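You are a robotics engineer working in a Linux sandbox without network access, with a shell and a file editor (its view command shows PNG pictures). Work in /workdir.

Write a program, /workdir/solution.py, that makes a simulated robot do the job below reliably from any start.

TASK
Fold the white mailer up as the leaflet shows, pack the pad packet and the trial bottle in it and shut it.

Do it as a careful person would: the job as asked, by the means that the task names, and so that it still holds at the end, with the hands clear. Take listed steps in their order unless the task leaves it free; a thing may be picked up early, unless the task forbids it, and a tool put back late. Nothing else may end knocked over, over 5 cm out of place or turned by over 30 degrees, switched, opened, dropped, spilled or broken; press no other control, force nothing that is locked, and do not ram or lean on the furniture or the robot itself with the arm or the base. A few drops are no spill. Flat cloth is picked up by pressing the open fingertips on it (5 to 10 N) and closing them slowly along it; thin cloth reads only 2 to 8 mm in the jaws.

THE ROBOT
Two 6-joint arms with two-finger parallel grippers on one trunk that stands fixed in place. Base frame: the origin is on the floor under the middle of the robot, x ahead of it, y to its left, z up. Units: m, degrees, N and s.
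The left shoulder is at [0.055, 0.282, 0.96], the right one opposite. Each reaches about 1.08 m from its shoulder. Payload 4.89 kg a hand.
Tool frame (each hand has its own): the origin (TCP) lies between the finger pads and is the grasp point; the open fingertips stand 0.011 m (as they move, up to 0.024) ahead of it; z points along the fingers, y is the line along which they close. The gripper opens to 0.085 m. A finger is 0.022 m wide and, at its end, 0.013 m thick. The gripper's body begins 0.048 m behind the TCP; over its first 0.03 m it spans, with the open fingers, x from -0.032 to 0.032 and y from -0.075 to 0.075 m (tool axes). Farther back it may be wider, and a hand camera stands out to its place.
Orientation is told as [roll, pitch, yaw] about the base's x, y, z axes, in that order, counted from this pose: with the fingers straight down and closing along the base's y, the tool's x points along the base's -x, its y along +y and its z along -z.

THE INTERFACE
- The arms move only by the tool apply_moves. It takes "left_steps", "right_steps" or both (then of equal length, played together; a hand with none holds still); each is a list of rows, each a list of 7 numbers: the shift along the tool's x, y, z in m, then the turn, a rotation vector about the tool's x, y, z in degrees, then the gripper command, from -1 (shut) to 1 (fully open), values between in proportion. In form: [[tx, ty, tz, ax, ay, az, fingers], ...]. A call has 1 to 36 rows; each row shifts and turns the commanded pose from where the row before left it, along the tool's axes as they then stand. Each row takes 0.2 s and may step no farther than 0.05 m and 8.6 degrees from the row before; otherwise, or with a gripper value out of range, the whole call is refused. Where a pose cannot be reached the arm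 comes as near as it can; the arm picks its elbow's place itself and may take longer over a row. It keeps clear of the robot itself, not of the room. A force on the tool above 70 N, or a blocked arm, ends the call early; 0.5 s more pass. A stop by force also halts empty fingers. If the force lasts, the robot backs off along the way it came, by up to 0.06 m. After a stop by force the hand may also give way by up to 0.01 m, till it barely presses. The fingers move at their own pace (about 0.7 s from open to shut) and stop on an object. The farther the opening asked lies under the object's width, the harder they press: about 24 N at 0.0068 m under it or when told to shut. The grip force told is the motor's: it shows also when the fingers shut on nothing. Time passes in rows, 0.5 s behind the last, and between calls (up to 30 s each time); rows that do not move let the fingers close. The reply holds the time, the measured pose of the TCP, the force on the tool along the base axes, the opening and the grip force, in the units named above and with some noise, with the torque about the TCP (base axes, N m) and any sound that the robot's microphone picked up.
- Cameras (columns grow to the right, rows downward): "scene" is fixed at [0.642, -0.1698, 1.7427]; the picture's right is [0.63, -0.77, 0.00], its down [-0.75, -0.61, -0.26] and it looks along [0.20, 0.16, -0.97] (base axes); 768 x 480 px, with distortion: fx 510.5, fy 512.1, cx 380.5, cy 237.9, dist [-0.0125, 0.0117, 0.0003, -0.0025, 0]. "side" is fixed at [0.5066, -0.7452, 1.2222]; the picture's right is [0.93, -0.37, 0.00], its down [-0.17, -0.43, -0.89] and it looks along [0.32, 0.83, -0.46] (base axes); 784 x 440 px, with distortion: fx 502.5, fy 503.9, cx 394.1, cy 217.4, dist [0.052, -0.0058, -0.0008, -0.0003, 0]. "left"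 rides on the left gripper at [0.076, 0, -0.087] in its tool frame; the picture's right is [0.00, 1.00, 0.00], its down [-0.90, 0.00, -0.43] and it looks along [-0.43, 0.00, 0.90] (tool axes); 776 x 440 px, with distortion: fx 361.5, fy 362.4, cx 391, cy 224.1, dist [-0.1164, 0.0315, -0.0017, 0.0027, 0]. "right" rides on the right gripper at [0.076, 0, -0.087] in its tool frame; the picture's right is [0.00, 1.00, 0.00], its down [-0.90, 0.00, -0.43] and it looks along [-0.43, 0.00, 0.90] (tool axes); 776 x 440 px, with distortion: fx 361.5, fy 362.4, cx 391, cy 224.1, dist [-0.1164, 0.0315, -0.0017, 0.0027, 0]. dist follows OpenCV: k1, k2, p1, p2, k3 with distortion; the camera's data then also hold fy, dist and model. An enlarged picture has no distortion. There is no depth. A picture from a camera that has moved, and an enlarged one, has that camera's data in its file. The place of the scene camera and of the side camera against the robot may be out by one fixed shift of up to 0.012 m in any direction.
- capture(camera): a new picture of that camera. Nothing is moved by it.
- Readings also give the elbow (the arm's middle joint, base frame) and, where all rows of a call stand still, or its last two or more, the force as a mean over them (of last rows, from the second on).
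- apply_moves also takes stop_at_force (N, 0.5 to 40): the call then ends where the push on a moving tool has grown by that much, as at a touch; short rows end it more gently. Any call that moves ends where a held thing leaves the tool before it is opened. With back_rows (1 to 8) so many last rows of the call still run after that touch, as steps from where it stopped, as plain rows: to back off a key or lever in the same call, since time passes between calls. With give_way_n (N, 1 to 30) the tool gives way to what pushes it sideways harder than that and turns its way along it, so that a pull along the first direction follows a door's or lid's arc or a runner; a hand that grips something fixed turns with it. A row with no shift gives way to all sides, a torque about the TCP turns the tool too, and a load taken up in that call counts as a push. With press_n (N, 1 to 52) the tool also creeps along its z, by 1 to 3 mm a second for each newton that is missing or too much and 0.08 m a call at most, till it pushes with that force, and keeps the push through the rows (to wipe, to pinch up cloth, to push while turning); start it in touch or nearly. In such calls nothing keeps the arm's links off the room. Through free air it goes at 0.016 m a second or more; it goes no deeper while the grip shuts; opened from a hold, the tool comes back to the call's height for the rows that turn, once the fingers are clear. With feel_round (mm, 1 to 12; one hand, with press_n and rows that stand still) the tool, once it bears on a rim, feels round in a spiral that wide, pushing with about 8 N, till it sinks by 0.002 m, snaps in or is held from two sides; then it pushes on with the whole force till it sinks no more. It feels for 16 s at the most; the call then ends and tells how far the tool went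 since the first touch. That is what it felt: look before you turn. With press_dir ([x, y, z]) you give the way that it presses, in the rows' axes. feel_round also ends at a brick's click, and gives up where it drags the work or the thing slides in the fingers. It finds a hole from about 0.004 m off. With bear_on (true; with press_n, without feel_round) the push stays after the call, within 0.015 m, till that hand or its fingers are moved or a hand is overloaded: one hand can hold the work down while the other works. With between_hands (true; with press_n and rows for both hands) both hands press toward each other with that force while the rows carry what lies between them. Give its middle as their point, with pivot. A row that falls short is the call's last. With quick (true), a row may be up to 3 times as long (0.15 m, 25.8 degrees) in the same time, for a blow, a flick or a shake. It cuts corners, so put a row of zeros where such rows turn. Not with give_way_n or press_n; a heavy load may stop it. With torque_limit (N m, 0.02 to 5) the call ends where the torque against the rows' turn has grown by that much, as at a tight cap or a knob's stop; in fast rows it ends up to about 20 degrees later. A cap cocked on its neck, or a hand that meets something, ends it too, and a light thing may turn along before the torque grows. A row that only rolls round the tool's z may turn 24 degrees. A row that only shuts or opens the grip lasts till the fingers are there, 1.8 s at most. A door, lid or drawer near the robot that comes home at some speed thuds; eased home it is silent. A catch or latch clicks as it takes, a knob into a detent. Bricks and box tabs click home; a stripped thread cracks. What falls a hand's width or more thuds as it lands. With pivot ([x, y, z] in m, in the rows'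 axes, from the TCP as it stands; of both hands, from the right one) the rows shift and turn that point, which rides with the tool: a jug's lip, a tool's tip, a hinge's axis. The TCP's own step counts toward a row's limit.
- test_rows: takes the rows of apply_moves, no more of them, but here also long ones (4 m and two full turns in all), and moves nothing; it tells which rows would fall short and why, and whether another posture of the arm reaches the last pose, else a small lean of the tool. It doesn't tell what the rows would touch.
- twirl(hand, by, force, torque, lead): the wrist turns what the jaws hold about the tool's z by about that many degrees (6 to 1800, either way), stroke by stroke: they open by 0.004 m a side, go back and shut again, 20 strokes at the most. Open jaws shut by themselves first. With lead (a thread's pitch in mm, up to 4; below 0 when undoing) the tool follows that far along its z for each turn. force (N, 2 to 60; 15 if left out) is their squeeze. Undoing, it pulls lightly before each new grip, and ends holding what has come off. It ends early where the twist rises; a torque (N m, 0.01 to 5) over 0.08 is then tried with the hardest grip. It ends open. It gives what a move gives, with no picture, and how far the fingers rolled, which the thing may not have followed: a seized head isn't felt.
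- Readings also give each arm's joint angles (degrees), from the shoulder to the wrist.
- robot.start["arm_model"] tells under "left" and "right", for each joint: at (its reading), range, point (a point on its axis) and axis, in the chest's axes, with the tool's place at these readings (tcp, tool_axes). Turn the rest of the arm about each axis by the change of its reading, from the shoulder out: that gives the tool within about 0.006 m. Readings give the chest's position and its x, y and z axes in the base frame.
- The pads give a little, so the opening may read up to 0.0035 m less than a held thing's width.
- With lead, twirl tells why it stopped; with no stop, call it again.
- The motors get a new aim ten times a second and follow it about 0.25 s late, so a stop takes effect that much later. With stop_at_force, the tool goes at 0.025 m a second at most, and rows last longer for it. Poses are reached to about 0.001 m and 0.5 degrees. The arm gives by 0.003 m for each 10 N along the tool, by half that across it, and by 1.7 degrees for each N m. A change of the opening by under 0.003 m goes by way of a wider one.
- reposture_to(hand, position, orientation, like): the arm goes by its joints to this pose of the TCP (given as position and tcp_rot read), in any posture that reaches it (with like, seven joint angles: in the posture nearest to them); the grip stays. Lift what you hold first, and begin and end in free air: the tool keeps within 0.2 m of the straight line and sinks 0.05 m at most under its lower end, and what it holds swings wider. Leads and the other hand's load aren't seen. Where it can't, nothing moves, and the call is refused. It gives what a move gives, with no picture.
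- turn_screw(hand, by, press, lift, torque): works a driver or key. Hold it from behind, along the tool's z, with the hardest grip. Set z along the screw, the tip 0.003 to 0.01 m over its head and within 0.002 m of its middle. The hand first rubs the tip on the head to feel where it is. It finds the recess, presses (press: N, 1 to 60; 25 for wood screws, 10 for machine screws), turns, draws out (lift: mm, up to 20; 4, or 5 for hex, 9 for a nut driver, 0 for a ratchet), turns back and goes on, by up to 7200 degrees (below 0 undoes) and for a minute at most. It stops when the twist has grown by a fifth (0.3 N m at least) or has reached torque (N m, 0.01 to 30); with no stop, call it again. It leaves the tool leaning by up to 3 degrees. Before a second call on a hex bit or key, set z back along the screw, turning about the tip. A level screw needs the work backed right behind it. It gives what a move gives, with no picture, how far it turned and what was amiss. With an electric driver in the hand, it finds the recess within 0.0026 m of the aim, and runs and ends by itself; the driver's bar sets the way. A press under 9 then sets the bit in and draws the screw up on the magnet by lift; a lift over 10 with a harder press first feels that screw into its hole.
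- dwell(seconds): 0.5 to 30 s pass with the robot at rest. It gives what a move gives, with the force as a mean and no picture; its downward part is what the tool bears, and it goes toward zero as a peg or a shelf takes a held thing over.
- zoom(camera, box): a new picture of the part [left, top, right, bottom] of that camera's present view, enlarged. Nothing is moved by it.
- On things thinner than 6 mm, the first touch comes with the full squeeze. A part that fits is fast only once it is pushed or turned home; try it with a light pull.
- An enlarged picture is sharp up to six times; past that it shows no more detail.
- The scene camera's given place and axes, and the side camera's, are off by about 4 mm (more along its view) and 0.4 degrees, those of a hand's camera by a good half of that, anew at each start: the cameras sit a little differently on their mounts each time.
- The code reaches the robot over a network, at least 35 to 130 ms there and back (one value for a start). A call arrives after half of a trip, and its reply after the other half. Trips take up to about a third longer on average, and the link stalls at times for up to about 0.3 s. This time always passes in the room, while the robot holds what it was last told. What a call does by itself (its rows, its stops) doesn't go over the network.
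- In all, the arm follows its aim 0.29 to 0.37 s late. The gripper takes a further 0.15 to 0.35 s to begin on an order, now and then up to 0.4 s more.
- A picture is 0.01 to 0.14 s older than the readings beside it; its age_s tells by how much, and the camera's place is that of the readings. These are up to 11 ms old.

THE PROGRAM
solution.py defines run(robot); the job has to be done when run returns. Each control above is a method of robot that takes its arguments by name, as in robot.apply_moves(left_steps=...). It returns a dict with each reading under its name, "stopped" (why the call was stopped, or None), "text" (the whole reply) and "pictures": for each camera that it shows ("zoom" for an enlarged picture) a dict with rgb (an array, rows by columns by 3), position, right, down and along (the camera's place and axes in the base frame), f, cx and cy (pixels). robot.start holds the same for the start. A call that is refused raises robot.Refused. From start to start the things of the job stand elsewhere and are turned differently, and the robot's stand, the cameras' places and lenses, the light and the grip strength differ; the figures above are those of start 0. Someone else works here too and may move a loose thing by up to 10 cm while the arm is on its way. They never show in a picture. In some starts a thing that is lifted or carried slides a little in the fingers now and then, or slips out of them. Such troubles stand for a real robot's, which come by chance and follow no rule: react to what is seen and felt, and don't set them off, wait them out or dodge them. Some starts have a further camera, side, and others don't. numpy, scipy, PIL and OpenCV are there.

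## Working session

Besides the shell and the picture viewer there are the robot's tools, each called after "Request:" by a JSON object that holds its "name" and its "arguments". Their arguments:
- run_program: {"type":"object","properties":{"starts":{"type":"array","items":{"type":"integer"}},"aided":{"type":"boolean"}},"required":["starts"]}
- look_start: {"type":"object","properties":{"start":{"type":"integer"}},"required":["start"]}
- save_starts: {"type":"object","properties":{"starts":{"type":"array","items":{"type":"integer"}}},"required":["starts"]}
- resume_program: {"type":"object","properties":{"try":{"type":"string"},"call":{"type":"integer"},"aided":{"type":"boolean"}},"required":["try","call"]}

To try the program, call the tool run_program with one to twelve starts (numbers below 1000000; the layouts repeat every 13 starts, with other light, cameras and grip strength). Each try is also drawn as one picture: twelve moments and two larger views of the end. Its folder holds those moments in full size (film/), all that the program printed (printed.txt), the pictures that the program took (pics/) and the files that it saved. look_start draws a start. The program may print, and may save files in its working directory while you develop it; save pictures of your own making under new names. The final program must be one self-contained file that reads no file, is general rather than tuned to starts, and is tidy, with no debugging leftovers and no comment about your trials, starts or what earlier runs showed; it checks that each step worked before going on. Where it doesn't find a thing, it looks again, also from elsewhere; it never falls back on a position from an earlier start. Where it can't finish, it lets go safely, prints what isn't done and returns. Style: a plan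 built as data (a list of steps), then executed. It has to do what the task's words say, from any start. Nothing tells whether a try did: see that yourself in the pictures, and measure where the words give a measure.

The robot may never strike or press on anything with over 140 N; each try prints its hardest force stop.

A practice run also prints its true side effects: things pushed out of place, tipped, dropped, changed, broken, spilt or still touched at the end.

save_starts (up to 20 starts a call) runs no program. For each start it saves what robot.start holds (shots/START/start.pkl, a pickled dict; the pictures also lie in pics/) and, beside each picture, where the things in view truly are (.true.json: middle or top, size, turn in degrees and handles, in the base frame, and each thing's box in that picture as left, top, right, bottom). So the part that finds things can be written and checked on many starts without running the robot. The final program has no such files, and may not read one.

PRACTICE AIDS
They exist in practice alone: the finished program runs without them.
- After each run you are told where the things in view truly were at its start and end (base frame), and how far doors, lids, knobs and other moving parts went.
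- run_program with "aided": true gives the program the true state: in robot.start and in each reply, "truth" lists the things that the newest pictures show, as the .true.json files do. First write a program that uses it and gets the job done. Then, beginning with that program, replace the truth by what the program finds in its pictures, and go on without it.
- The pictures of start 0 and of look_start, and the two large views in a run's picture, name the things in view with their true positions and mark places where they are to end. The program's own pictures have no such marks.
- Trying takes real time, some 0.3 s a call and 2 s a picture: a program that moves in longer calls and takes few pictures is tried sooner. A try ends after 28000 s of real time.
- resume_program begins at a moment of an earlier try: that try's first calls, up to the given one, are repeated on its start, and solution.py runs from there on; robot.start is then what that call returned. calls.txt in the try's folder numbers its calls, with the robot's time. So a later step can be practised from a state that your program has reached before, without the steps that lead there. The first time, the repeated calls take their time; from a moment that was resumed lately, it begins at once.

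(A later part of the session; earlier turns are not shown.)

```bash
cd /workdir && ls runs/039_start4; sed -n 1,125p runs/039_start4/calls.txt | cut -c1-110 | awk '{printf "%s | ",$0} NR%4==0{print ""}'; for r in 025 026 030 033; do echo == $r; cat runs/${r}_start4/printed.txt | cut -c1-170 | head -40; done
```

```text
calls.txt
film
film.png
pics
printed.txt
solution.py
1 4.5 s apply_moves | 2 5.9 s apply_moves | 3 8.7 s apply_moves | 4 10.4 s apply_moves | 
5 10.5 s capture | 6 10.6 s capture | 7 11.7 s dwell | 8 15.1 s apply_moves | 
9 16.4 s apply_moves | 10 18.2 s apply_moves | 11 18.2 s zoom | 12 19.8 s apply_moves | 
13 24.6 s apply_moves | 14 26.7 s apply_moves | 15 28.7 s apply_moves | 16 30.9 s apply_moves | 
17 30.9 s zoom | 18 61.5 s dwell | 19 61.5 s zoom | 20 92.1 s dwell | 
21 92.1 s zoom | 22 96.3 s apply_moves | 23 99.7 s apply_moves | 24 99.7 s zoom | 
25 100.9 s dwell | 26 101.8 s apply_moves | 27 102.9 s dwell | 28 102.9 s capture | 
29 103.0 s capture | 30 105.4 s apply_moves | 31 105.5 s zoom | 32 109.0 s apply_moves | 
33 109.1 s zoom | 34 111.9 s apply_moves | 35 111.9 s zoom | 36 115.7 s apply_moves | 
37 118.4 s apply_moves | 38 120.4 s apply_moves | 39 121.9 s apply_moves | 40 122.0 s zoom | 
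41 126.0 s apply_moves | 42 130.2 s apply_moves | 43 130.2 s zoom | 44 133.2 s apply_moves | 
45 134.2 s dwell | 46 136.6 s apply_moves | 47 136.7 s capture | 48 136.8 s capture | 
49 139.6 s apply_moves | 50 142.1 s apply_moves | 51 143.4 s apply_moves | 52 147.2 s apply_moves | 
53 149.8 s apply_moves | 54 153.2 s apply_moves | 55 153.2 s zoom | 56 154.3 s dwell | 
57 159.3 s apply_moves | 58 159.4 s capture | 59 160.8 s apply_moves | 60 160.9 s capture | 
61 163.6 s apply_moves | 62 163.6 s capture | 63 166.4 s apply_moves | 64 166.5 s capture | 
65 169.3 s apply_moves | 66 169.3 s capture | 67 169.4 s capture | 68 169.5 s capture | 
69 172.8 s apply_moves | 70 174.3 s apply_moves | 71 175.9 s apply_moves | 72 175.9 s zoom | 
73 177.7 s apply_moves | 74 179.5 s apply_moves | 75 179.5 s zoom | 76 180.6 s dwell | 
77 183.2 s apply_moves | 78 183.2 s zoom | 79 186.8 s apply_moves | 80 186.9 s zoom | 
81 189.7 s apply_moves | 82 189.8 s zoom | 83 193.6 s apply_moves | 84 196.6 s apply_moves | 
85 200.8 s apply_moves | 86 200.8 s zoom | 87 203.8 s apply_moves | 88 204.6 s dwell | 
89 207.4 s apply_moves | 90 209.9 s apply_moves | 91 211.4 s apply_moves | 92 215.2 s apply_moves | 
93 217.7 s apply_moves | 94 221.1 s apply_moves | 95 221.1 s zoom | 96 223.8 s apply_moves | 
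97 223.9 s capture | 98 226.8 s apply_moves | 99 226.9 s capture | 100 229.3 s apply_moves | 
101 229.4 s capture | 102 232.5 s apply_moves | 103 232.6 s capture | 104 235.6 s apply_moves | 
105 235.7 s capture | 106 238.3 s apply_moves | 107 238.3 s capture | 108 239.7 s apply_moves | 
109 241.9 s apply_moves | 110 242.0 s capture | 111 243.1 s apply_moves | 112 243.2 s capture | 
113 244.8 s apply_moves | 114 249.0 s apply_moves | 115 249.1 s zoom | 116 251.0 s apply_moves | 
117 253.0 s apply_moves | 118 253.1 s capture | 119 253.2 s capture | 120 253.2 s capture | 
121 251.2 s dwell | 122 254.5 s apply_moves | 123 256.6 s apply_moves | 124 258.9 s apply_moves | 
125 260.4 s apply_moves | == 025
 #6 [0.655, 0.107, 0.741] -88.0 0 
MARK pulled t=11.7
pinched z#11 [0.661, 0.108, 0.741] -88.0 0 Fw=19 Rlidwg=1
      F [1 0 0] [-1  1  3] w 0.0 0.002
top z#17 [0.753, 0.114, 0.775] -88.0 149 Bw=144 Fw=-57 lid=5 RBe=-1 Rlidwg=1 Row=-4
      F [-1  1  0] [0 3 9] w 0.0 0.002
top z#19 [0.753, 0.113, 0.777] -88.0 164 Bw=145 Fw=-65 lid=19 RBe=-4 Rlidwg=1 Row=-3
      F [0 0 0] [0 3 7] w 0.0 0.002
Traceback (most recent call last):
  File "solution.py", line 6, in run
    roll(g); g.mark('rolled')
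    ~~~~^^^
  File "/workdir/ex.py", line 53, in roll
    g.go('right',*[wallgrip(F,'right',t,el(t)) for t in span(a,b,2)]); see(g,'top',az=-10,at=(0,80,60))
    ~~~~^^^^^^^^^^^^^^^^^^^^^^^^^^^^^^^^^^^^^^^^^^^^^^^^^^^^^^^^^^^^^
  File "/workdir/dev.py", line 107, in go
    def go(s,h,*way,step=0.04,ang=8.0,**kw): return s.play(**{h:s.path(h,*way,step=step,ang=ang)},**kw)
                                                    ~~~~~~^^^^^^^^^^^^^^^^^^^^^^^^^^^^^^^^^^^^^^^^^^^^^
  File "/workdir/dev.py", line 70, in play
    if e>0.002: raise RuntimeError('UNREACH %s row %d/%d %s %s e=%.3f'%(h,j,n,np.round(a,3),np.round(q),e))
                ^^^^^^^^^^^^^^^^^^^^^^^^^^^^^^^^^^^^^^^^^^^^^^^^^^^^^^^^^^^^^^^^^^^^^^^^^^^^^^^^^^^^^^^^^^^
RuntimeError: UNREACH right row 4/5 [0.826 0.053 0.828] [ 17.  82.   2.  73.  67. -74.] e=0.012
== 026
pinched z#11 [0.66, 0.108, 0.741] -88.0 0 Fw=19
      F [0 0 0] [1 1 2] w 0.0002 0.0021
top z#17 [0.755, 0.114, 0.775] -88.0 150 Bw=144 Fw=-62 lid=5 RBe=-2 Row=-4
      F [0 0 0] [0 2 8] w 0.0002 0.0021
held z#18 [0.754, 0.114, 0.775] -89.0 151 Bw=144 Fw=-63 lid=6 RBe=-2 Row=-4
      F [0 0 0] [0 2 8] w 0.0002 0.0021
held z#19 [0.753, 0.114, 0.775] -88.0 151 Bw=144 Fw=-64 lid=6 RBe=-2 Row=-3
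      F [0 0 0] [0 2 8] w 0.0002 0.0021
down z#22 [0.656, 0.11, 0.741] -88.0 0 Bw=68 Fw=90 Low=1 Row=1
      F [ 0  2 -1] [ 1 -1  7] w 0.0002 0.0021
down force 6.3
MARK rolled t=103.3
 #26 [0.656, 0.11, 0.741] -88.0 0 Bw=68 Fw=90 Low=1 Row=1
b ear0 z#28 [0.656, 0.111, 0.741] -88.0 0 Bw=68 Fw=90 Row=1
      F [-1  1  0] [-1  0  4] w 0.0002 0.0021
b ear90 z#30 [0.656, 0.11, 0.741] -88.0 0 Bw=89 Fw=90 LBe=90
      F [-2  1 -1] [-1 -1  3] w 0.0002 0.0021
b ear z#32 [0.656, 0.11, 0.741] -88.0 0 Bw=78 Fw=90 LBe=160
      F [-1  0  0] [0 0 3] w 0.0002 0.0021
nudged z#37 [0.656, 0.111, 0.741] -88.0 0 Bw=85 Fw=90 Llidwg=1 lid=1
      F [-1  0  0] [0 0 3] w 0.0002 0.0021
f ear z#40 [0.655, 0.11, 0.741] -88.0 0 Bw=85 Fw=90 LBe=83 LFe=165 Llidwg=1 lid=1
      F [-1  1  0] [1 0 3] w 0.0002 0.0021
MARK ears t=134.8
 #45 [0.612, 0.109, 0.742] -88.0 2 Bw=84 Fw=92 LBe=83 LFe=85 Llidwg=1 lid=1
s30 z#50 [0.612, 0.108, 0.741] -88.0 1 Bw=84 Fw=91 LBe=83 LFe=87 Liw=7 Llidwg=1 Low=32 Lwt=8
      F [0 0 0] [1 0 5] w 0.0002 0.0021
s50 z#52 [0.611, 0.108, 0.742] -88.0 2 Bw=83 Fw=92 LBe=83 LFe=89 Liw=6 Llidwg=1 Low=57 Lwt=6
      F [1 0 0] [ 1 -1  4] w 0.0566 0.0021
caught z#54 [0.611, 0.108, 0.742] -88.0 2 Bw=82 Fw=92 LBe=90 LFe=90 Liw=13 Llidwg=1 Low=90 Lwt=32 lid=1
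      F [-1  0  0] [1 0 4] w 0.057 0.0021
flat z#56 [0.611, 0.108, 0.741] -88.0 1 Bw=82 Fw=91 LBe=90 LFe=90 Liw=24 Llidwg=1 Low=89 Lwt=76 lid=1
      F [-1  1  1] [1 0 4] w 0.042 0.0021
down z#58 [0.611, 0.108, 0.741] -88.0 1 Bw=82 Fw=91 LBe=90 LFe=90 Liw=97 Llidwg=1 Low=90 Lwt=78
      F [3 1 4] [ 0 -1  5] w 0.0112 0.0021
squeezed z#60 [0.611, 0.109, 0.741] -88.0 1 Bw=83 Fw=91 LBe=90 LFe=90 Liw=109 Llidwg=1 Low=90 Lwt=71
      F [ 0 -1  3] [0 0 5] w 0.0063 0.0021
let go z#62 [0.611, 0.109, 0.742] -88.0 2 Bw=83 Fw=92 LBe=83 Liw=59 Llidwg=1 Lwt=43 lid=1
      F [-1  0  0] [-1  0  3] w 0.0301 0.0021
MARK side t=166.3
== 030
creased #55 [0.611, 0.108, 0.741] -88.0 2 Bw=83 Fw=91 LBe=90 LFe=90 Liw=57 Llidwg=1 Low=89 Lwt=88 lid=1
      [-3. -0. -0.] 0.0189
open #57 [0.612, 0.108, 0.742] -88.0 2 Bw=84 Fw=91 LBe=89 LFe=89 Liw=65 Llidwg=1 Low=89 Lwt=80 lid=1
      [-1.  1.  3.] 0.0241
closed #59 [0.612, 0.108, 0.742] -88.0 2 Bw=84 Fw=91 LBe=90 LFe=90 Liw=108 Llidwg=1 Low=90 Lwt=72
      [0. 0. 0.] 0.0065 11.6 [-83.   -4.8  63.9]
  NOTE 60 heard : click, click
slid #61 [0.612, 0.108, 0.741] -88.0 0 Bw=84 Fw=90 LBe=90 LFe=90 Liw=91 Llidwg=1 Low=90 Lwt=89
      [-1.  1. 18.] 0.0066 12.3 [-83.   -2.4  52. ]
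let go #63 [0.611, 0.108, 0.741] -88.0 1 Bw=84 Fw=91 Liw=91 Llidwg=1 Low=90 Lwt=88 lid=1
      [-0.  1.  0.] 0.024 0.1 [-86.2  -5.5 163.7]
 #65 [0.611, 0.108, 0.741] -88.0 1 Bw=84 Fw=91 Liw=91 Llidwg=1 Low=90 Lwt=88 lid=1
both z#69 [0.611, 0.109, 0.741] -88.0 1 Bw=84 Fw=91 LBe=89 LFe=90 Liw=91 Low=90 Lwt=88
      F [ 0  0 -1] [0 0 5] w 0.0019 0.0022
swapped z#72 [0.611, 0.109, 0.741] -88.0 1 Bw=84 Fw=91 LBe=89 LFe=90 Liw=91 Llidwg=1 Low=90 Lwt=88 lid=1
      F [0 0 0] [0 0 0] w 0.0019 0.03
MARK swapped t=180.6
b ear0 z#75 [0.611, 0.109, 0.741] -88.0 1 Bw=84 Fw=91 LBe=89 LFe=90 Liw=91 Low=90 Lwt=88
      F [1 0 0] [0 0 0] w 0.0019 0.0
b ear90 z#77 [0.611, 0.109, 0.741] -88.0 1 Fw=91 LBe=89 LFe=90 Liw=91 Low=90 Lwt=88 RBe=91
      F [0 1 1] [1 0 1] w 0.0019 0.0
b ear z#79 [0.611, 0.109, 0.741] -88.0 1 Bw=84 Fw=90 LBe=89 LFe=90 Liw=91 Low=90 Lwt=88 RBe=164
      F [0 2 0] [0 1 1] w 0.0019 0.0
f ear z#83 [0.611, 0.109, 0.741] -88.0 1 Bw=84 Fw=90 LBe=89 LFe=90 Liw=91 Low=90 Lwt=88 RBe=85 RFe=164
      F [-1 -1  0] [0 0 0] w 0.0019 0.0
MARK ears t=204.9
caught z#92 [0.611, 0.109, 0.741] -88.0 1 Fw=90 LBe=89 LFe=90 Liw=92 Low=90 Lwt=88 RBe=90 RFe=90 Riw=13 Row=90 Rwt=33
      F [-1  0  2] [2 0 1] w 0.0019 0.0558
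  (left the tool, row 8/17)
creased #95 [0.611, 0.11, 0.741] -88.0 0 Fw=90 LBe=89 LFe=90 Liw=92 Low=90 Lwt=88 RBe=90 RFe=90 Riw=50 Row=90 Rwt=94
      [-1. -0.  2.] 0.0181
open #97 [0.611, 0.11, 0.741] -88.0 0 Fw=90 LBe=89 LFe=90 Liw=92 Low=90 Lwt=88 RBe=90 RFe=90 Riw=50 Row=90 Rwt=94
      [ 1. -0.  2.] 0.0239
closed #99 [0.611, 0.109, 0.741] -88.0 0 Fw=90 LBe=89 LFe=90 Liw=92 Low=90 Lwt=88 RBe=89 RFe=90 Riw=78 Row=89 Rwt=90
      [-4. -1.  3.] 0.0118 19.6 [82.  -3.9 62.6]
slid #101 [0.611, 0.109, 0.741] -88.0 0 Fw=90 LBe=89 LFe=90 Liw=92 Low=90 Lwt=88 RBe=89 RFe=90 Riw=78 Row=89 Rwt=90
      [ 1. -8. 36.] 0.0126 20.9 [81.6 -3.4 59.6]
let go #103 [0.611, 0.11, 0.741] -88.0 0 Bw=84 Fw=90 LBe=89 LFe=90 Liw=92 Low=90 Lwt=88 lid=1 Riw=44 Rwt=53
      [0. 0. 1.] 0.0243 0.0 [ 83.9  -2.8 163.6]
MARK tray t=237.3
== 033
caught z#92 [0.612, 0.11, 0.741] -88.0 0 Fw=90 LBe=89 Liw=92 Low=90 Lwt=88 lid=1 RBe=90 RFe=90 Riw=13 Row=90 Rwt=34
      F [-1  0  2] [2 1 0] w 0.0022 0.0557
flat #94 [0.612, 0.11, 0.741] -88.0 0 Bw=84 Fw=90 LBe=89 Liw=92 Low=90 Lwt=88 RBe=89 RFe=90 Riw=9 Row=90 Rwt=83
      [0. 1. 0.] 0.0355 1.1 [81.8 -3.6 76.2]
down #96 [0.612, 0.11, 0.741] -88.0 0 Bw=84 Fw=90 LBe=89 Liw=92 Low=90 Lwt=88 RBe=90 RFe=90 Riw=45 Row=90 Rwt=92
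      [ 1. -0.  1.] 0.0244 0.9 [73.4 -3.6 68. ]
low #98 [0.612, 0.11, 0.741] -88.0 0 Bw=84 Fw=90 LBe=89 Liw=92 Low=90 Lwt=88 RBe=90 RFe=90 Riw=60 Row=90 Rwt=92
      [ 3. -1.  3.] 0.0301 2.3 [70.6 -3.6 40.2]
closed #100 [0.612, 0.11, 0.741] -88.0 0 Bw=84 Fw=90 LBe=89 Liw=92 Low=90 Lwt=88 RBe=90 RFe=90 Riw=106 Row=90 Rwt=74
      [1. 1. 4.] 0.0065 12.0 [82.9 -3.3 40.3]
  NOTE 101 heard : click, click
slid #102 [0.612, 0.11, 0.741] -88.0 0 Bw=84 Fw=90 LBe=89 Liw=92 Low=90 Lwt=88 RBe=90 RFe=90 Riw=92 Row=90 Rwt=89
      [ 7. -1. 21.] 0.0065 15.2 [82.5 -2.6 32.3]
let go #104 [0.612, 0.109, 0.741] -88.0 0 Fw=90 LBe=89 LFe=90 Liw=92 Low=90 Lwt=88 RBe=89 RFe=90 Riw=92 Row=90 Rwt=88
      [-1.  1.  0.] 0.0236 0.0 [ 81.5  -1.2 109. ]
pressed #107 [0.612, 0.109, 0.741] -88.0 0 Fw=90 LBe=89 Liw=92 Low=90 Lwt=88 lid=1 RBe=90 RFe=90 Riw=92 Row=90 Rwt=88
      [ 1. -1.  8.] 0.0 23.2 [78.6 -9.5 89.3]
done #109 [0.612, 0.109, 0.741] -88.0 0 Fw=90 LBe=89 LFe=90 Liw=92 Low=90 Lwt=88 lid=1 RFe=90 Riw=92 Row=90 Rwt=88
      [ 0. -1. -0.] 0.0 22.9 [ 82.   -8.7 150.4]
shifted z#112 [0.711, 0.113, 0.741] -88.0 0 Bw=84 Fw=90 LBe=89 LFe=90 Liw=92 Llidwg=1 Low=90 Lwt=88 lid=1 RFe=90 Riw=92 Rwt=88
      F [ 1 -2  6] [0 0 0] w 0.0022 0.0
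 #117 [0.711, 0.113, 0.741] -88.0 0 LBe=89 LFe=90 Liw=92 Llidwg=1 Low=90 Lwt=88 lid=1 RFe=90 Riw=92 Row=90 Rwt=88
MARK tray t=254.3
```

```bash
cd /workdir && ls -la . src tmp | head -100
```

```text
.:
total 136
drwxr-xr-x 10 agent agent  4096 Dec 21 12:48 .
drwxr-xr-x 22 root  root   4096 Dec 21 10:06 ..
drwxr-xr-x  2 agent agent  4096 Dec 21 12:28 __pycache__
-rw-r--r--  1 agent agent  9107 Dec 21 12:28 dev.py
-rw-r--r--  1 agent agent 13436 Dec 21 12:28 ex.py
-rw-r--r--  1 agent agent 15087 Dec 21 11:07 lsim.py
-rw-r--r--  1 agent agent  1019 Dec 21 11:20 mont.py
drwxr-xr-x  2 agent agent  4096 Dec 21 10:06 pics
drwxr-xr-x 42 agent agent  4096 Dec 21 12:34 runs
drwxr-xr-x 35 agent agent  4096 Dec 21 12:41 shots
-rw-r--r--  1 agent agent   959 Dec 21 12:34 solution.py
drwxr-xr-x  2 agent agent  4096 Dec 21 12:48 src
drwxr-xr-x  3 agent agent  4096 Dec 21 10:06 start0
drwxr-xr-x  2 agent agent  4096 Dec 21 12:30 states
-rw-r--r--  1 agent agent   575 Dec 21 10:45 t1.py
-rw-r--r--  1 agent agent   501 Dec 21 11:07 t2.py
-rw-r--r--  1 agent agent   300 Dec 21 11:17 t3.py
drwxr-xr-x  2 agent agent  4096 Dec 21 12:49 tmp
-rw-r--r--  1 agent agent  1016 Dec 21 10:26 vis.py
-rw-r--r--  1 agent agent 14194 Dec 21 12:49 work.py

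src:
total 24
drwxr-xr-x  2 agent agent 4096 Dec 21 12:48 .
drwxr-xr-x 10 agent agent 4096 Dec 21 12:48 ..
-rw-r--r--  1 agent agent 6168 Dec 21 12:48 a_base.py
-rw-r--r--  1 agent agent 8026 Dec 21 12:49 b_vision.py

tmp:
total 5444
drwxr-xr-x  2 agent agent    4096 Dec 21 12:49 .
drwxr-xr-x 10 agent agent    4096 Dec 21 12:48 ..
-rw-r--r--  1 agent agent    1005 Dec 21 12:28 clr.py
-rw-r--r--  1 agent agent     937 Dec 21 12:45 col.py
-rw-r--r--  1 agent agent  660739 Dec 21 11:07 l1.pkl
-rw-r--r--  1 agent agent 2059503 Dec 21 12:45 m.png
-rw-r--r--  1 agent agent 1997312 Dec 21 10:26 m1.png
-rw-r--r--  1 agent agent  824894 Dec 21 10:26 m2.png
-rw-r--r--  1 agent agent     812 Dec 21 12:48 t1.py
-rw-r--r--  1 agent agent    1337 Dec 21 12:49 t2.py
```

```bash
cd /workdir && cat src/a_base.py && cat src/b_vision.py
```

```text
"""Fold a mailer from its flat blank, pack two things in it and shut it.

Lengths are in mm and angles in degrees. Moves at the mailer are given in its own
frame: u to its right, v from the front wall toward the lid, z up from the table.
"""
import re
from collections import namedtuple

import cv2
import numpy as np
from scipy.optimize import least_squares
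from scipy.spatial.transform import Rotation

SIDE = {"left": -1, "right": 1}
OTHER = {"left": "right", "right": "left"}
UP = np.array([0.0, 0.0, 1.0])


class Trouble(Exception):
    """A step did not come out as it should."""


# ---------------------------------------------------------------- geometry

def vec(*values):
    return np.array(values, float)


def cos(angle):
    return np.cos(np.radians(angle))


def sin(angle):
    return np.sin(np.radians(angle))


def unit(vector):
    return np.asarray(vector, float) / np.linalg.norm(vector)


def turn(axis, angle):
    return Rotation.from_rotvec(unit(axis) * np.radians(angle)).as_matrix()


def wrap(angle):
    return (angle + 180) % 360 - 180


def span(first, last, step):
    """Evenly spaced values from first to last, at most step apart."""
    return np.linspace(first, last, int(np.ceil(abs(last - first) / step)) + 1)


def fingertip_lead(width):
    """How far the fingertips stand ahead of the TCP; the fingers swing on links."""
    return np.sqrt(57.5 ** 2 - (width / 2 - 5.7) ** 2) - 33


class Pose(namedtuple("Pose", "point axes width")):
    """A hand's TCP, its tool axes (columns) and its opening."""

    def moved(self, shift):
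        return self._replace(point=self.point + shift)

    def raised(self, height):
        return self.moved(UP * height)

    def backed(self, distance):
        return self.moved(-self.axes[:, 2] * distance)

    def opened(self, width):
        return self._replace(width=width)


class Frame:
    """A frame that lies level, placed in the base frame."""

    def __init__(self, x, y, z, yaw):
        self.origin, self.axes = vec(x, y, z), turn(UP, yaw)

    def point(self, local):
        return self.origin + np.asarray(local, float) @ self.axes.T

    def local(self, point):
        return (point - self.origin) @ self.axes

    def way(self, *local):
        return self.axes @ vec(*local)

    def pose(self, tip, along=(0, 0, -1), camera=(0, -1, 0), width=0, offset=(0, 0, 0)):
        """The pose with the fingertips' middle (plus offset, in tool axes) at tip."""
        z = unit(along)
        y = unit(np.cross(z, camera))
        axes = self.axes @ np.column_stack([np.cross(y, z), y, z])
        return Pose(self.point(tip) - axes @ (UP * fingertip_lead(width) + offset), axes, width)


# ---------------------------------------------------------------- the mailer

CARD = 1.5
HALF_WIDTH, HALF_DEPTH, WALL_HEIGHT, LID_DEPTH = 85.5, 53.5, 63.9, 104.8
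FRONT_HALF, LID_HALF, EAR_TIP, PANEL_HALF = 83.4, 77.5, 132.6, 54.3
BALANCE_POINT = vec(0, 56, 0)

Panel = namedtuple("Panel", "parent hinge axis outline")


def oblong(u0, u1, v0, v1):
    return [(u0, v0), (u1, v0), (u1, v1), (u0, v1)]


def arc(u, v, radius, first, last):
    return [(u + radius * cos(a), v + radius * sin(a)) for a in span(first, last, 22.5)]


def blank_panels():
    """The panels of the flat blank, each after the one it hangs on."""
    ear = [(83.4, 55), (129, 55), (132.6, 59), (132.6, 100), (108, 113.7), (83.4, 115.5)]
    wing = [(77.5, 120), (88, 121.5), (98, 126), (108, 133), (121, 147), (133.3, 163),
            (133.3, 197.5), (77.5, 217)]
    front = [(83.4, -117.2), (83.4, -53.5), (-83.4, -53.5), (-83.4, -117.2)] + arc(0, -117.2, 10.5, 180, 0)
    flap = [(-73.3, 222.2), (73.3, 222.2)] + arc(51.3, 258.5, 22, 0, 90) + arc(-51.3, 258.5, 22, 90, 180)
    panels = {
        "base": Panel(None, None, None, oblong(-85.5, 85.5, -53.5, 53.5)),
        "front wall": Panel("base", (0, -53.5, 0), (-1, 0, 0), front),
        "back wall": Panel("base", (0, 53.5, 0), (1, 0, 0), oblong(-83.4, 83.4, 53.5, 117.4)),
        "lid": Panel("back wall", (0, 117.4, 0), (1, 0, 0), oblong(-77.5, 77.5, 117.4, 222.2)),
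        "flap": Panel("lid", (0, 222.2, 0), (1, 0, 0), flap),
    }
    for side, s in SIDE.items():
        for name, parent, outline in (
                ("front ear", "front wall", [(u, -v) for u, v in ear]),
                ("back ear", "back wall", ear),
                ("wing", "lid", wing),
                ("outer wall", "base", oblong(85.5, 149.9, -54.3, 54.3)),
                ("wall top", f"{side} outer wall", oblong(149.9, 154.8, -52, 52)),
                ("inner wall", f"{side} wall top",
                 [(154.8, -51.5), (216.7, -48.2), (216.7, 48.2), (154.8, 51.5)])):
            panels[f"{side} {name}"] = Panel(
                parent, (s * outline[0][0], 0, 0), (0, -s, 0), [(s * u, v) for u, v in outline])
    return panels


def rim_of(outline, spacing=4):
    """Points along an outline, and the outward normal at each."""
    corners = np.array([(u, v, 0.0) for u, v in outline])
    if cv2.contourArea(corners[:, :2].astype(np.float32), True) < 0:
        corners = corners[::-1]
    points, normals = [], []
    for a, b in zip(corners, np.roll(corners, -1, 0)):
        count = int(np.ceil(np.linalg.norm(b - a) / spacing))
        points += [a + (b - a) * (i + 0.5) / count for i in range(count)]
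        normals += [unit(np.cross(b - a, UP))] * count
    return np.array(points), np.array(normals)


PANELS = blank_panels()
RIMS = {name: rim_of(panel.outline) for name, panel in PANELS.items()}


def frame_of(state):
    return Frame(state["x"], state["y"], state["z"], state["yaw"])


def place_panels(state):
    """Each panel's (rotation, shift) for a state: the mailer's place and its hinge angles."""
    frame = frame_of(state)
    placed = {"base": (frame.axes, frame.point(UP * CARD / 2))}
    for name, panel in PANELS.items():
        if panel.parent:
            axes, shift = placed[panel.parent]
            if state.get(name):
                fold = turn(panel.axis, state[name])
                axes, shift = axes @ fold, shift + axes @ (panel.hinge - fold @ panel.hinge)
            placed[name] = axes, shift
    return placed


# ---------------------------------------------------------------- seeing

TABLE_GUESS = 740
MAP_CORNER, MAP_CELL, MAP_SHAPE = vec(300, -760), 2, (520, 760)


class Picture:
    """A camera picture, with maps of what looks like the table and what like paper."""

    def __init__(self, camera, data):
        self.camera, self.data = camera, data
        self.place = np.array(data["position"]) * 1000
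        self.axes = np.array([data["right"], data["down"], data["along"]], float)
        rgb = cv2.GaussianBlur(np.asarray(data["rgb"], np.float32), (0, 0), 0.7)
        warmth = np.log((rgb[..., 0] + 10) / (rgb[..., 2] + 10))
        lit = rgb[..., 0] > 70
        self.brown = (lit * np.clip((warmth - np.percentile(warmth[lit], 92) + 0.42) / 0.3, 0, 1)).astype(np.float32)
        self.light = rgb[..., 2] / np.median(rgb[..., 2][self.brown > 0.9])
        self.paper = (1 - self.brown) * np.clip((self.light - 1) / 0.6, 0, 1)
        self.lit = lit.astype(np.float32)

    def project(self, points, state):
        """Pixels of base-frame points; the state holds each camera's mounting error."""
        error = vec(*(state.get((self.camera, i), 0) for i in range(6)))
        local = (points - self.place) @ self.axes.T - error[:3]
        local = local - np.cross(np.radians(error[3:]), local)
        depth = np.maximum(local[..., 2], 1)
        x, y = np.clip(local[..., 0] / depth, -2, 2), np.clip(local[..., 1] / depth, -2, 2)
        k1, k2, p1, p2, k3 = self.data.get("dist", np.zeros(5))
        r = x * x + y * y
        bend = 1 + r * (k1 + r * (k2 + r * k3))
        x, y = (x * bend + 2 * p1 * x * y + p2 * (r + 2 * x * x),
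                y * bend + p1 * (r + 2 * y * y) + 2 * p2 * x * y)
        return np.stack([self.data["cx"] + self.data["f"] * x,
                         self.data["cy"] + self.data.get("fy", self.data["f"]) * y], -1)

    def scale(self, points):
        """Pixels per mm at these points."""
        return self.data["f"] / np.linalg.norm(points - self.place, axis=-1)

    def shows(self, pixels, margin=4):
        return ((pixels > margin) & (pixels < vec(*self.light.shape[::-1]) - 1 - margin)).all(-1)

    @staticmethod
    def sample(layer, pixels):
        grid = pixels.reshape(len(pixels), -1, 2).astype(np.float32)
        return cv2.remap(layer, grid, None, cv2.INTER_LINEAR).reshape(pixels.shape[:-1])

    def from_above(self, layer, height, state):
        """A layer laid out on a level map at that height; rows run along x, columns along y."""
        cells = MAP_CORNER + np.moveaxis(np.indices(MAP_SHAPE), 0, -1) * MAP_CELL
        return self.sample(layer, self.project(np.dstack([cells, np.full(MAP_SHAPE, height)]), state))

    def find_steps(self, layer, pixels, normals, reach):
        """Along each normal, where the layer drops most steeply, and by how much."""
        offsets = np.arange(-np.ceil(reach) - 2, np.ceil(reach) + 2.1, 0.5)
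        profile = self.sample(layer, pixels[:, None] + normals[:, None] * offsets[:, None])
        drop = profile[:, :-4] - profile[:, 4:]
        best = drop[:, 1:-1].argmax(1) + 1
        before, peak, after = (drop[np.arange(len(best)), best + i] for i in (-1, 0, 1))
        finer = np.clip((after - before) / np.maximum(4 * peak - 2 * before - 2 * after, 1e-6), -0.5, 0.5)
        return pixels + normals * (offsets[best + 2] + finer / 2)[:, None], peak


def rim_points(picture, placed):
    """The rims of all panels, on the faces that the camera sees, and their outward normals."""
    points, normals = [], []
    for name, (axes, shift) in placed.items():
        face = axes[:, 2] * np.sign((picture.place - shift) @ axes[:, 2]) * CARD / 2
        points.append(RIMS[name][0] @ axes.T + shift + face)
        normals.append(RIMS[name][1] @ axes.T)
    return np.concatenate(points), np.concatenate(normals)


RIM_OWNER = np.concatenate([[name] * len(RIMS[name][0]) for name in PANELS])


def match_outline(picture, state, reach):
    """Pair the mailer's expected silhouette with paper edges within reach (mm).

    Gives the rim points' indices, the edges' pixels and normals, and which of them were found.
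    """
    points, outward = rim_points(picture, place_panels(state))
    pixels = picture.project(points, state)
    tangent = np.concatenate([np.gradient(pixels[RIM_OWNER == name], axis=0) for name in PANELS])
    normals = tangent[:, ::-1] * (1, -1) / (np.linalg.norm(tangent, axis=1)[:, None] + 1e-9)
    normals *= np.sign(((picture.project(points + outward, state) - pixels) * normals).sum(1))[:, None]
    cover = np.zeros(picture.light.shape, np.float32)
    for name in PANELS:
        cv2.fillPoly(cover, [np.round(pixels[RIM_OWNER == name] * 8).astype(np.int32)], 1, shift=3)
    index = np.flatnonzero(picture.shows(pixels, 8)
                           & (picture.sample(cover, pixels + 3 * normals) < 0.01)
                           & (picture.sample(cover, pixels + 6 * normals) < 0.01)
                           & (picture.sample(cover, pixels - 3 * normals) > 0.99))
    if not len(index):
        return index, np.zeros((0, 2)), np.zeros((0, 2)), np.zeros(0, bool)
    normals = normals[index]
    edges, drop = picture.find_steps(
        picture.light, pixels[index], normals, max(2, reach * np.median(picture.scale(points[index]))))
    found = ((drop > 0.15) & picture.shows(edges) & (picture.sample(picture.paper, edges - 3 * normals) > 0.4)
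             & (picture.sample(picture.lit, edges + 4 * normals) > 0.9))
    return index, edges, normals, found


def fit_mailer(pictures, state, spread, reaches=(10, 5, 2.5, 1.5)):
    """Fit the state's entries named in spread (their expected errors) to the pictures.

    Gives the new state and the share of the expected silhouette that the pictures bear out.
    """
    prior, sigma = vec(*(state.get(key, 0) for key in spread)), vec(*spread.values())
    values = prior

    def misses(values):
        trial = {**state, **dict(zip(spread, values))}
        placed = place_panels(trial)
        return np.concatenate([
            ((picture.project(rim_points(picture, placed)[0][index], trial) - edges) * normals).sum(1)[found]
            for picture, (index, edges, normals, found) in zip(pictures, matches)])

    for reach in reaches:
        matches = [match_outline(picture, state, reach) for picture in pictures]
        soft = 0.3 + reach / 5
        for _ in range(3):
            miss = misses(values)
            slope = np.column_stack([misses(values + step) - miss for step in np.diag(sigma) * 0.01]) * 100
            weighted = slope.T / (1 + (miss / soft) ** 2)
            values = values - sigma * np.linalg.solve(
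                weighted @ slope + np.eye(len(sigma)), weighted @ miss + (values - prior) / sigma)
        state = {**state, **dict(zip(spread, values))}
    expected = sum(len(match[0]) for match in matches)
    return state, (abs(misses(values)) < 1.5).sum() / max(expected, 60)


def search_blank(pictures, state):
    """The place where the flat blank's shape fits the paper in the pictures best."""
    evidence = sum(p.from_above(p.paper - p.brown, state["z"], state) for p in pictures)
    evidence = np.clip(evidence, -1, 1)[::2, ::2]
    cell, radius = 2 * MAP_CELL, 68
    evidence = np.pad(evidence, 20)
    best = (-np.inf,)
    for yaw in range(-180, 180, 3):
        shape = np.zeros((2 * radius + 1,) * 2, np.float32)
        for panel in PANELS.values():
            corners = (np.array(panel.outline) - BALANCE_POINT[:2]) @ turn(UP, yaw)[:2, :2].T
            cv2.fillPoly(shape, [np.round(corners[:, ::-1] / cell + radius).astype(np.int32)], 1)
        ring = cv2.dilate(shape, np.ones((11, 11))) - shape
        score = cv2.matchTemplate(evidence, shape / shape.sum() - ring / ring.sum(), cv2.TM_CCORR)
        best = max(best, (score.max(), yaw, np.unravel_index(score.argmax(), score.shape)))
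    _, yaw, spot = best
    x, y = MAP_CORNER + (vec(*spot) + radius - 20) * cell - (turn(UP, yaw) @ BALANCE_POINT)[:2]
    return {**state, "x": x, "y": y, "yaw": yaw}
```

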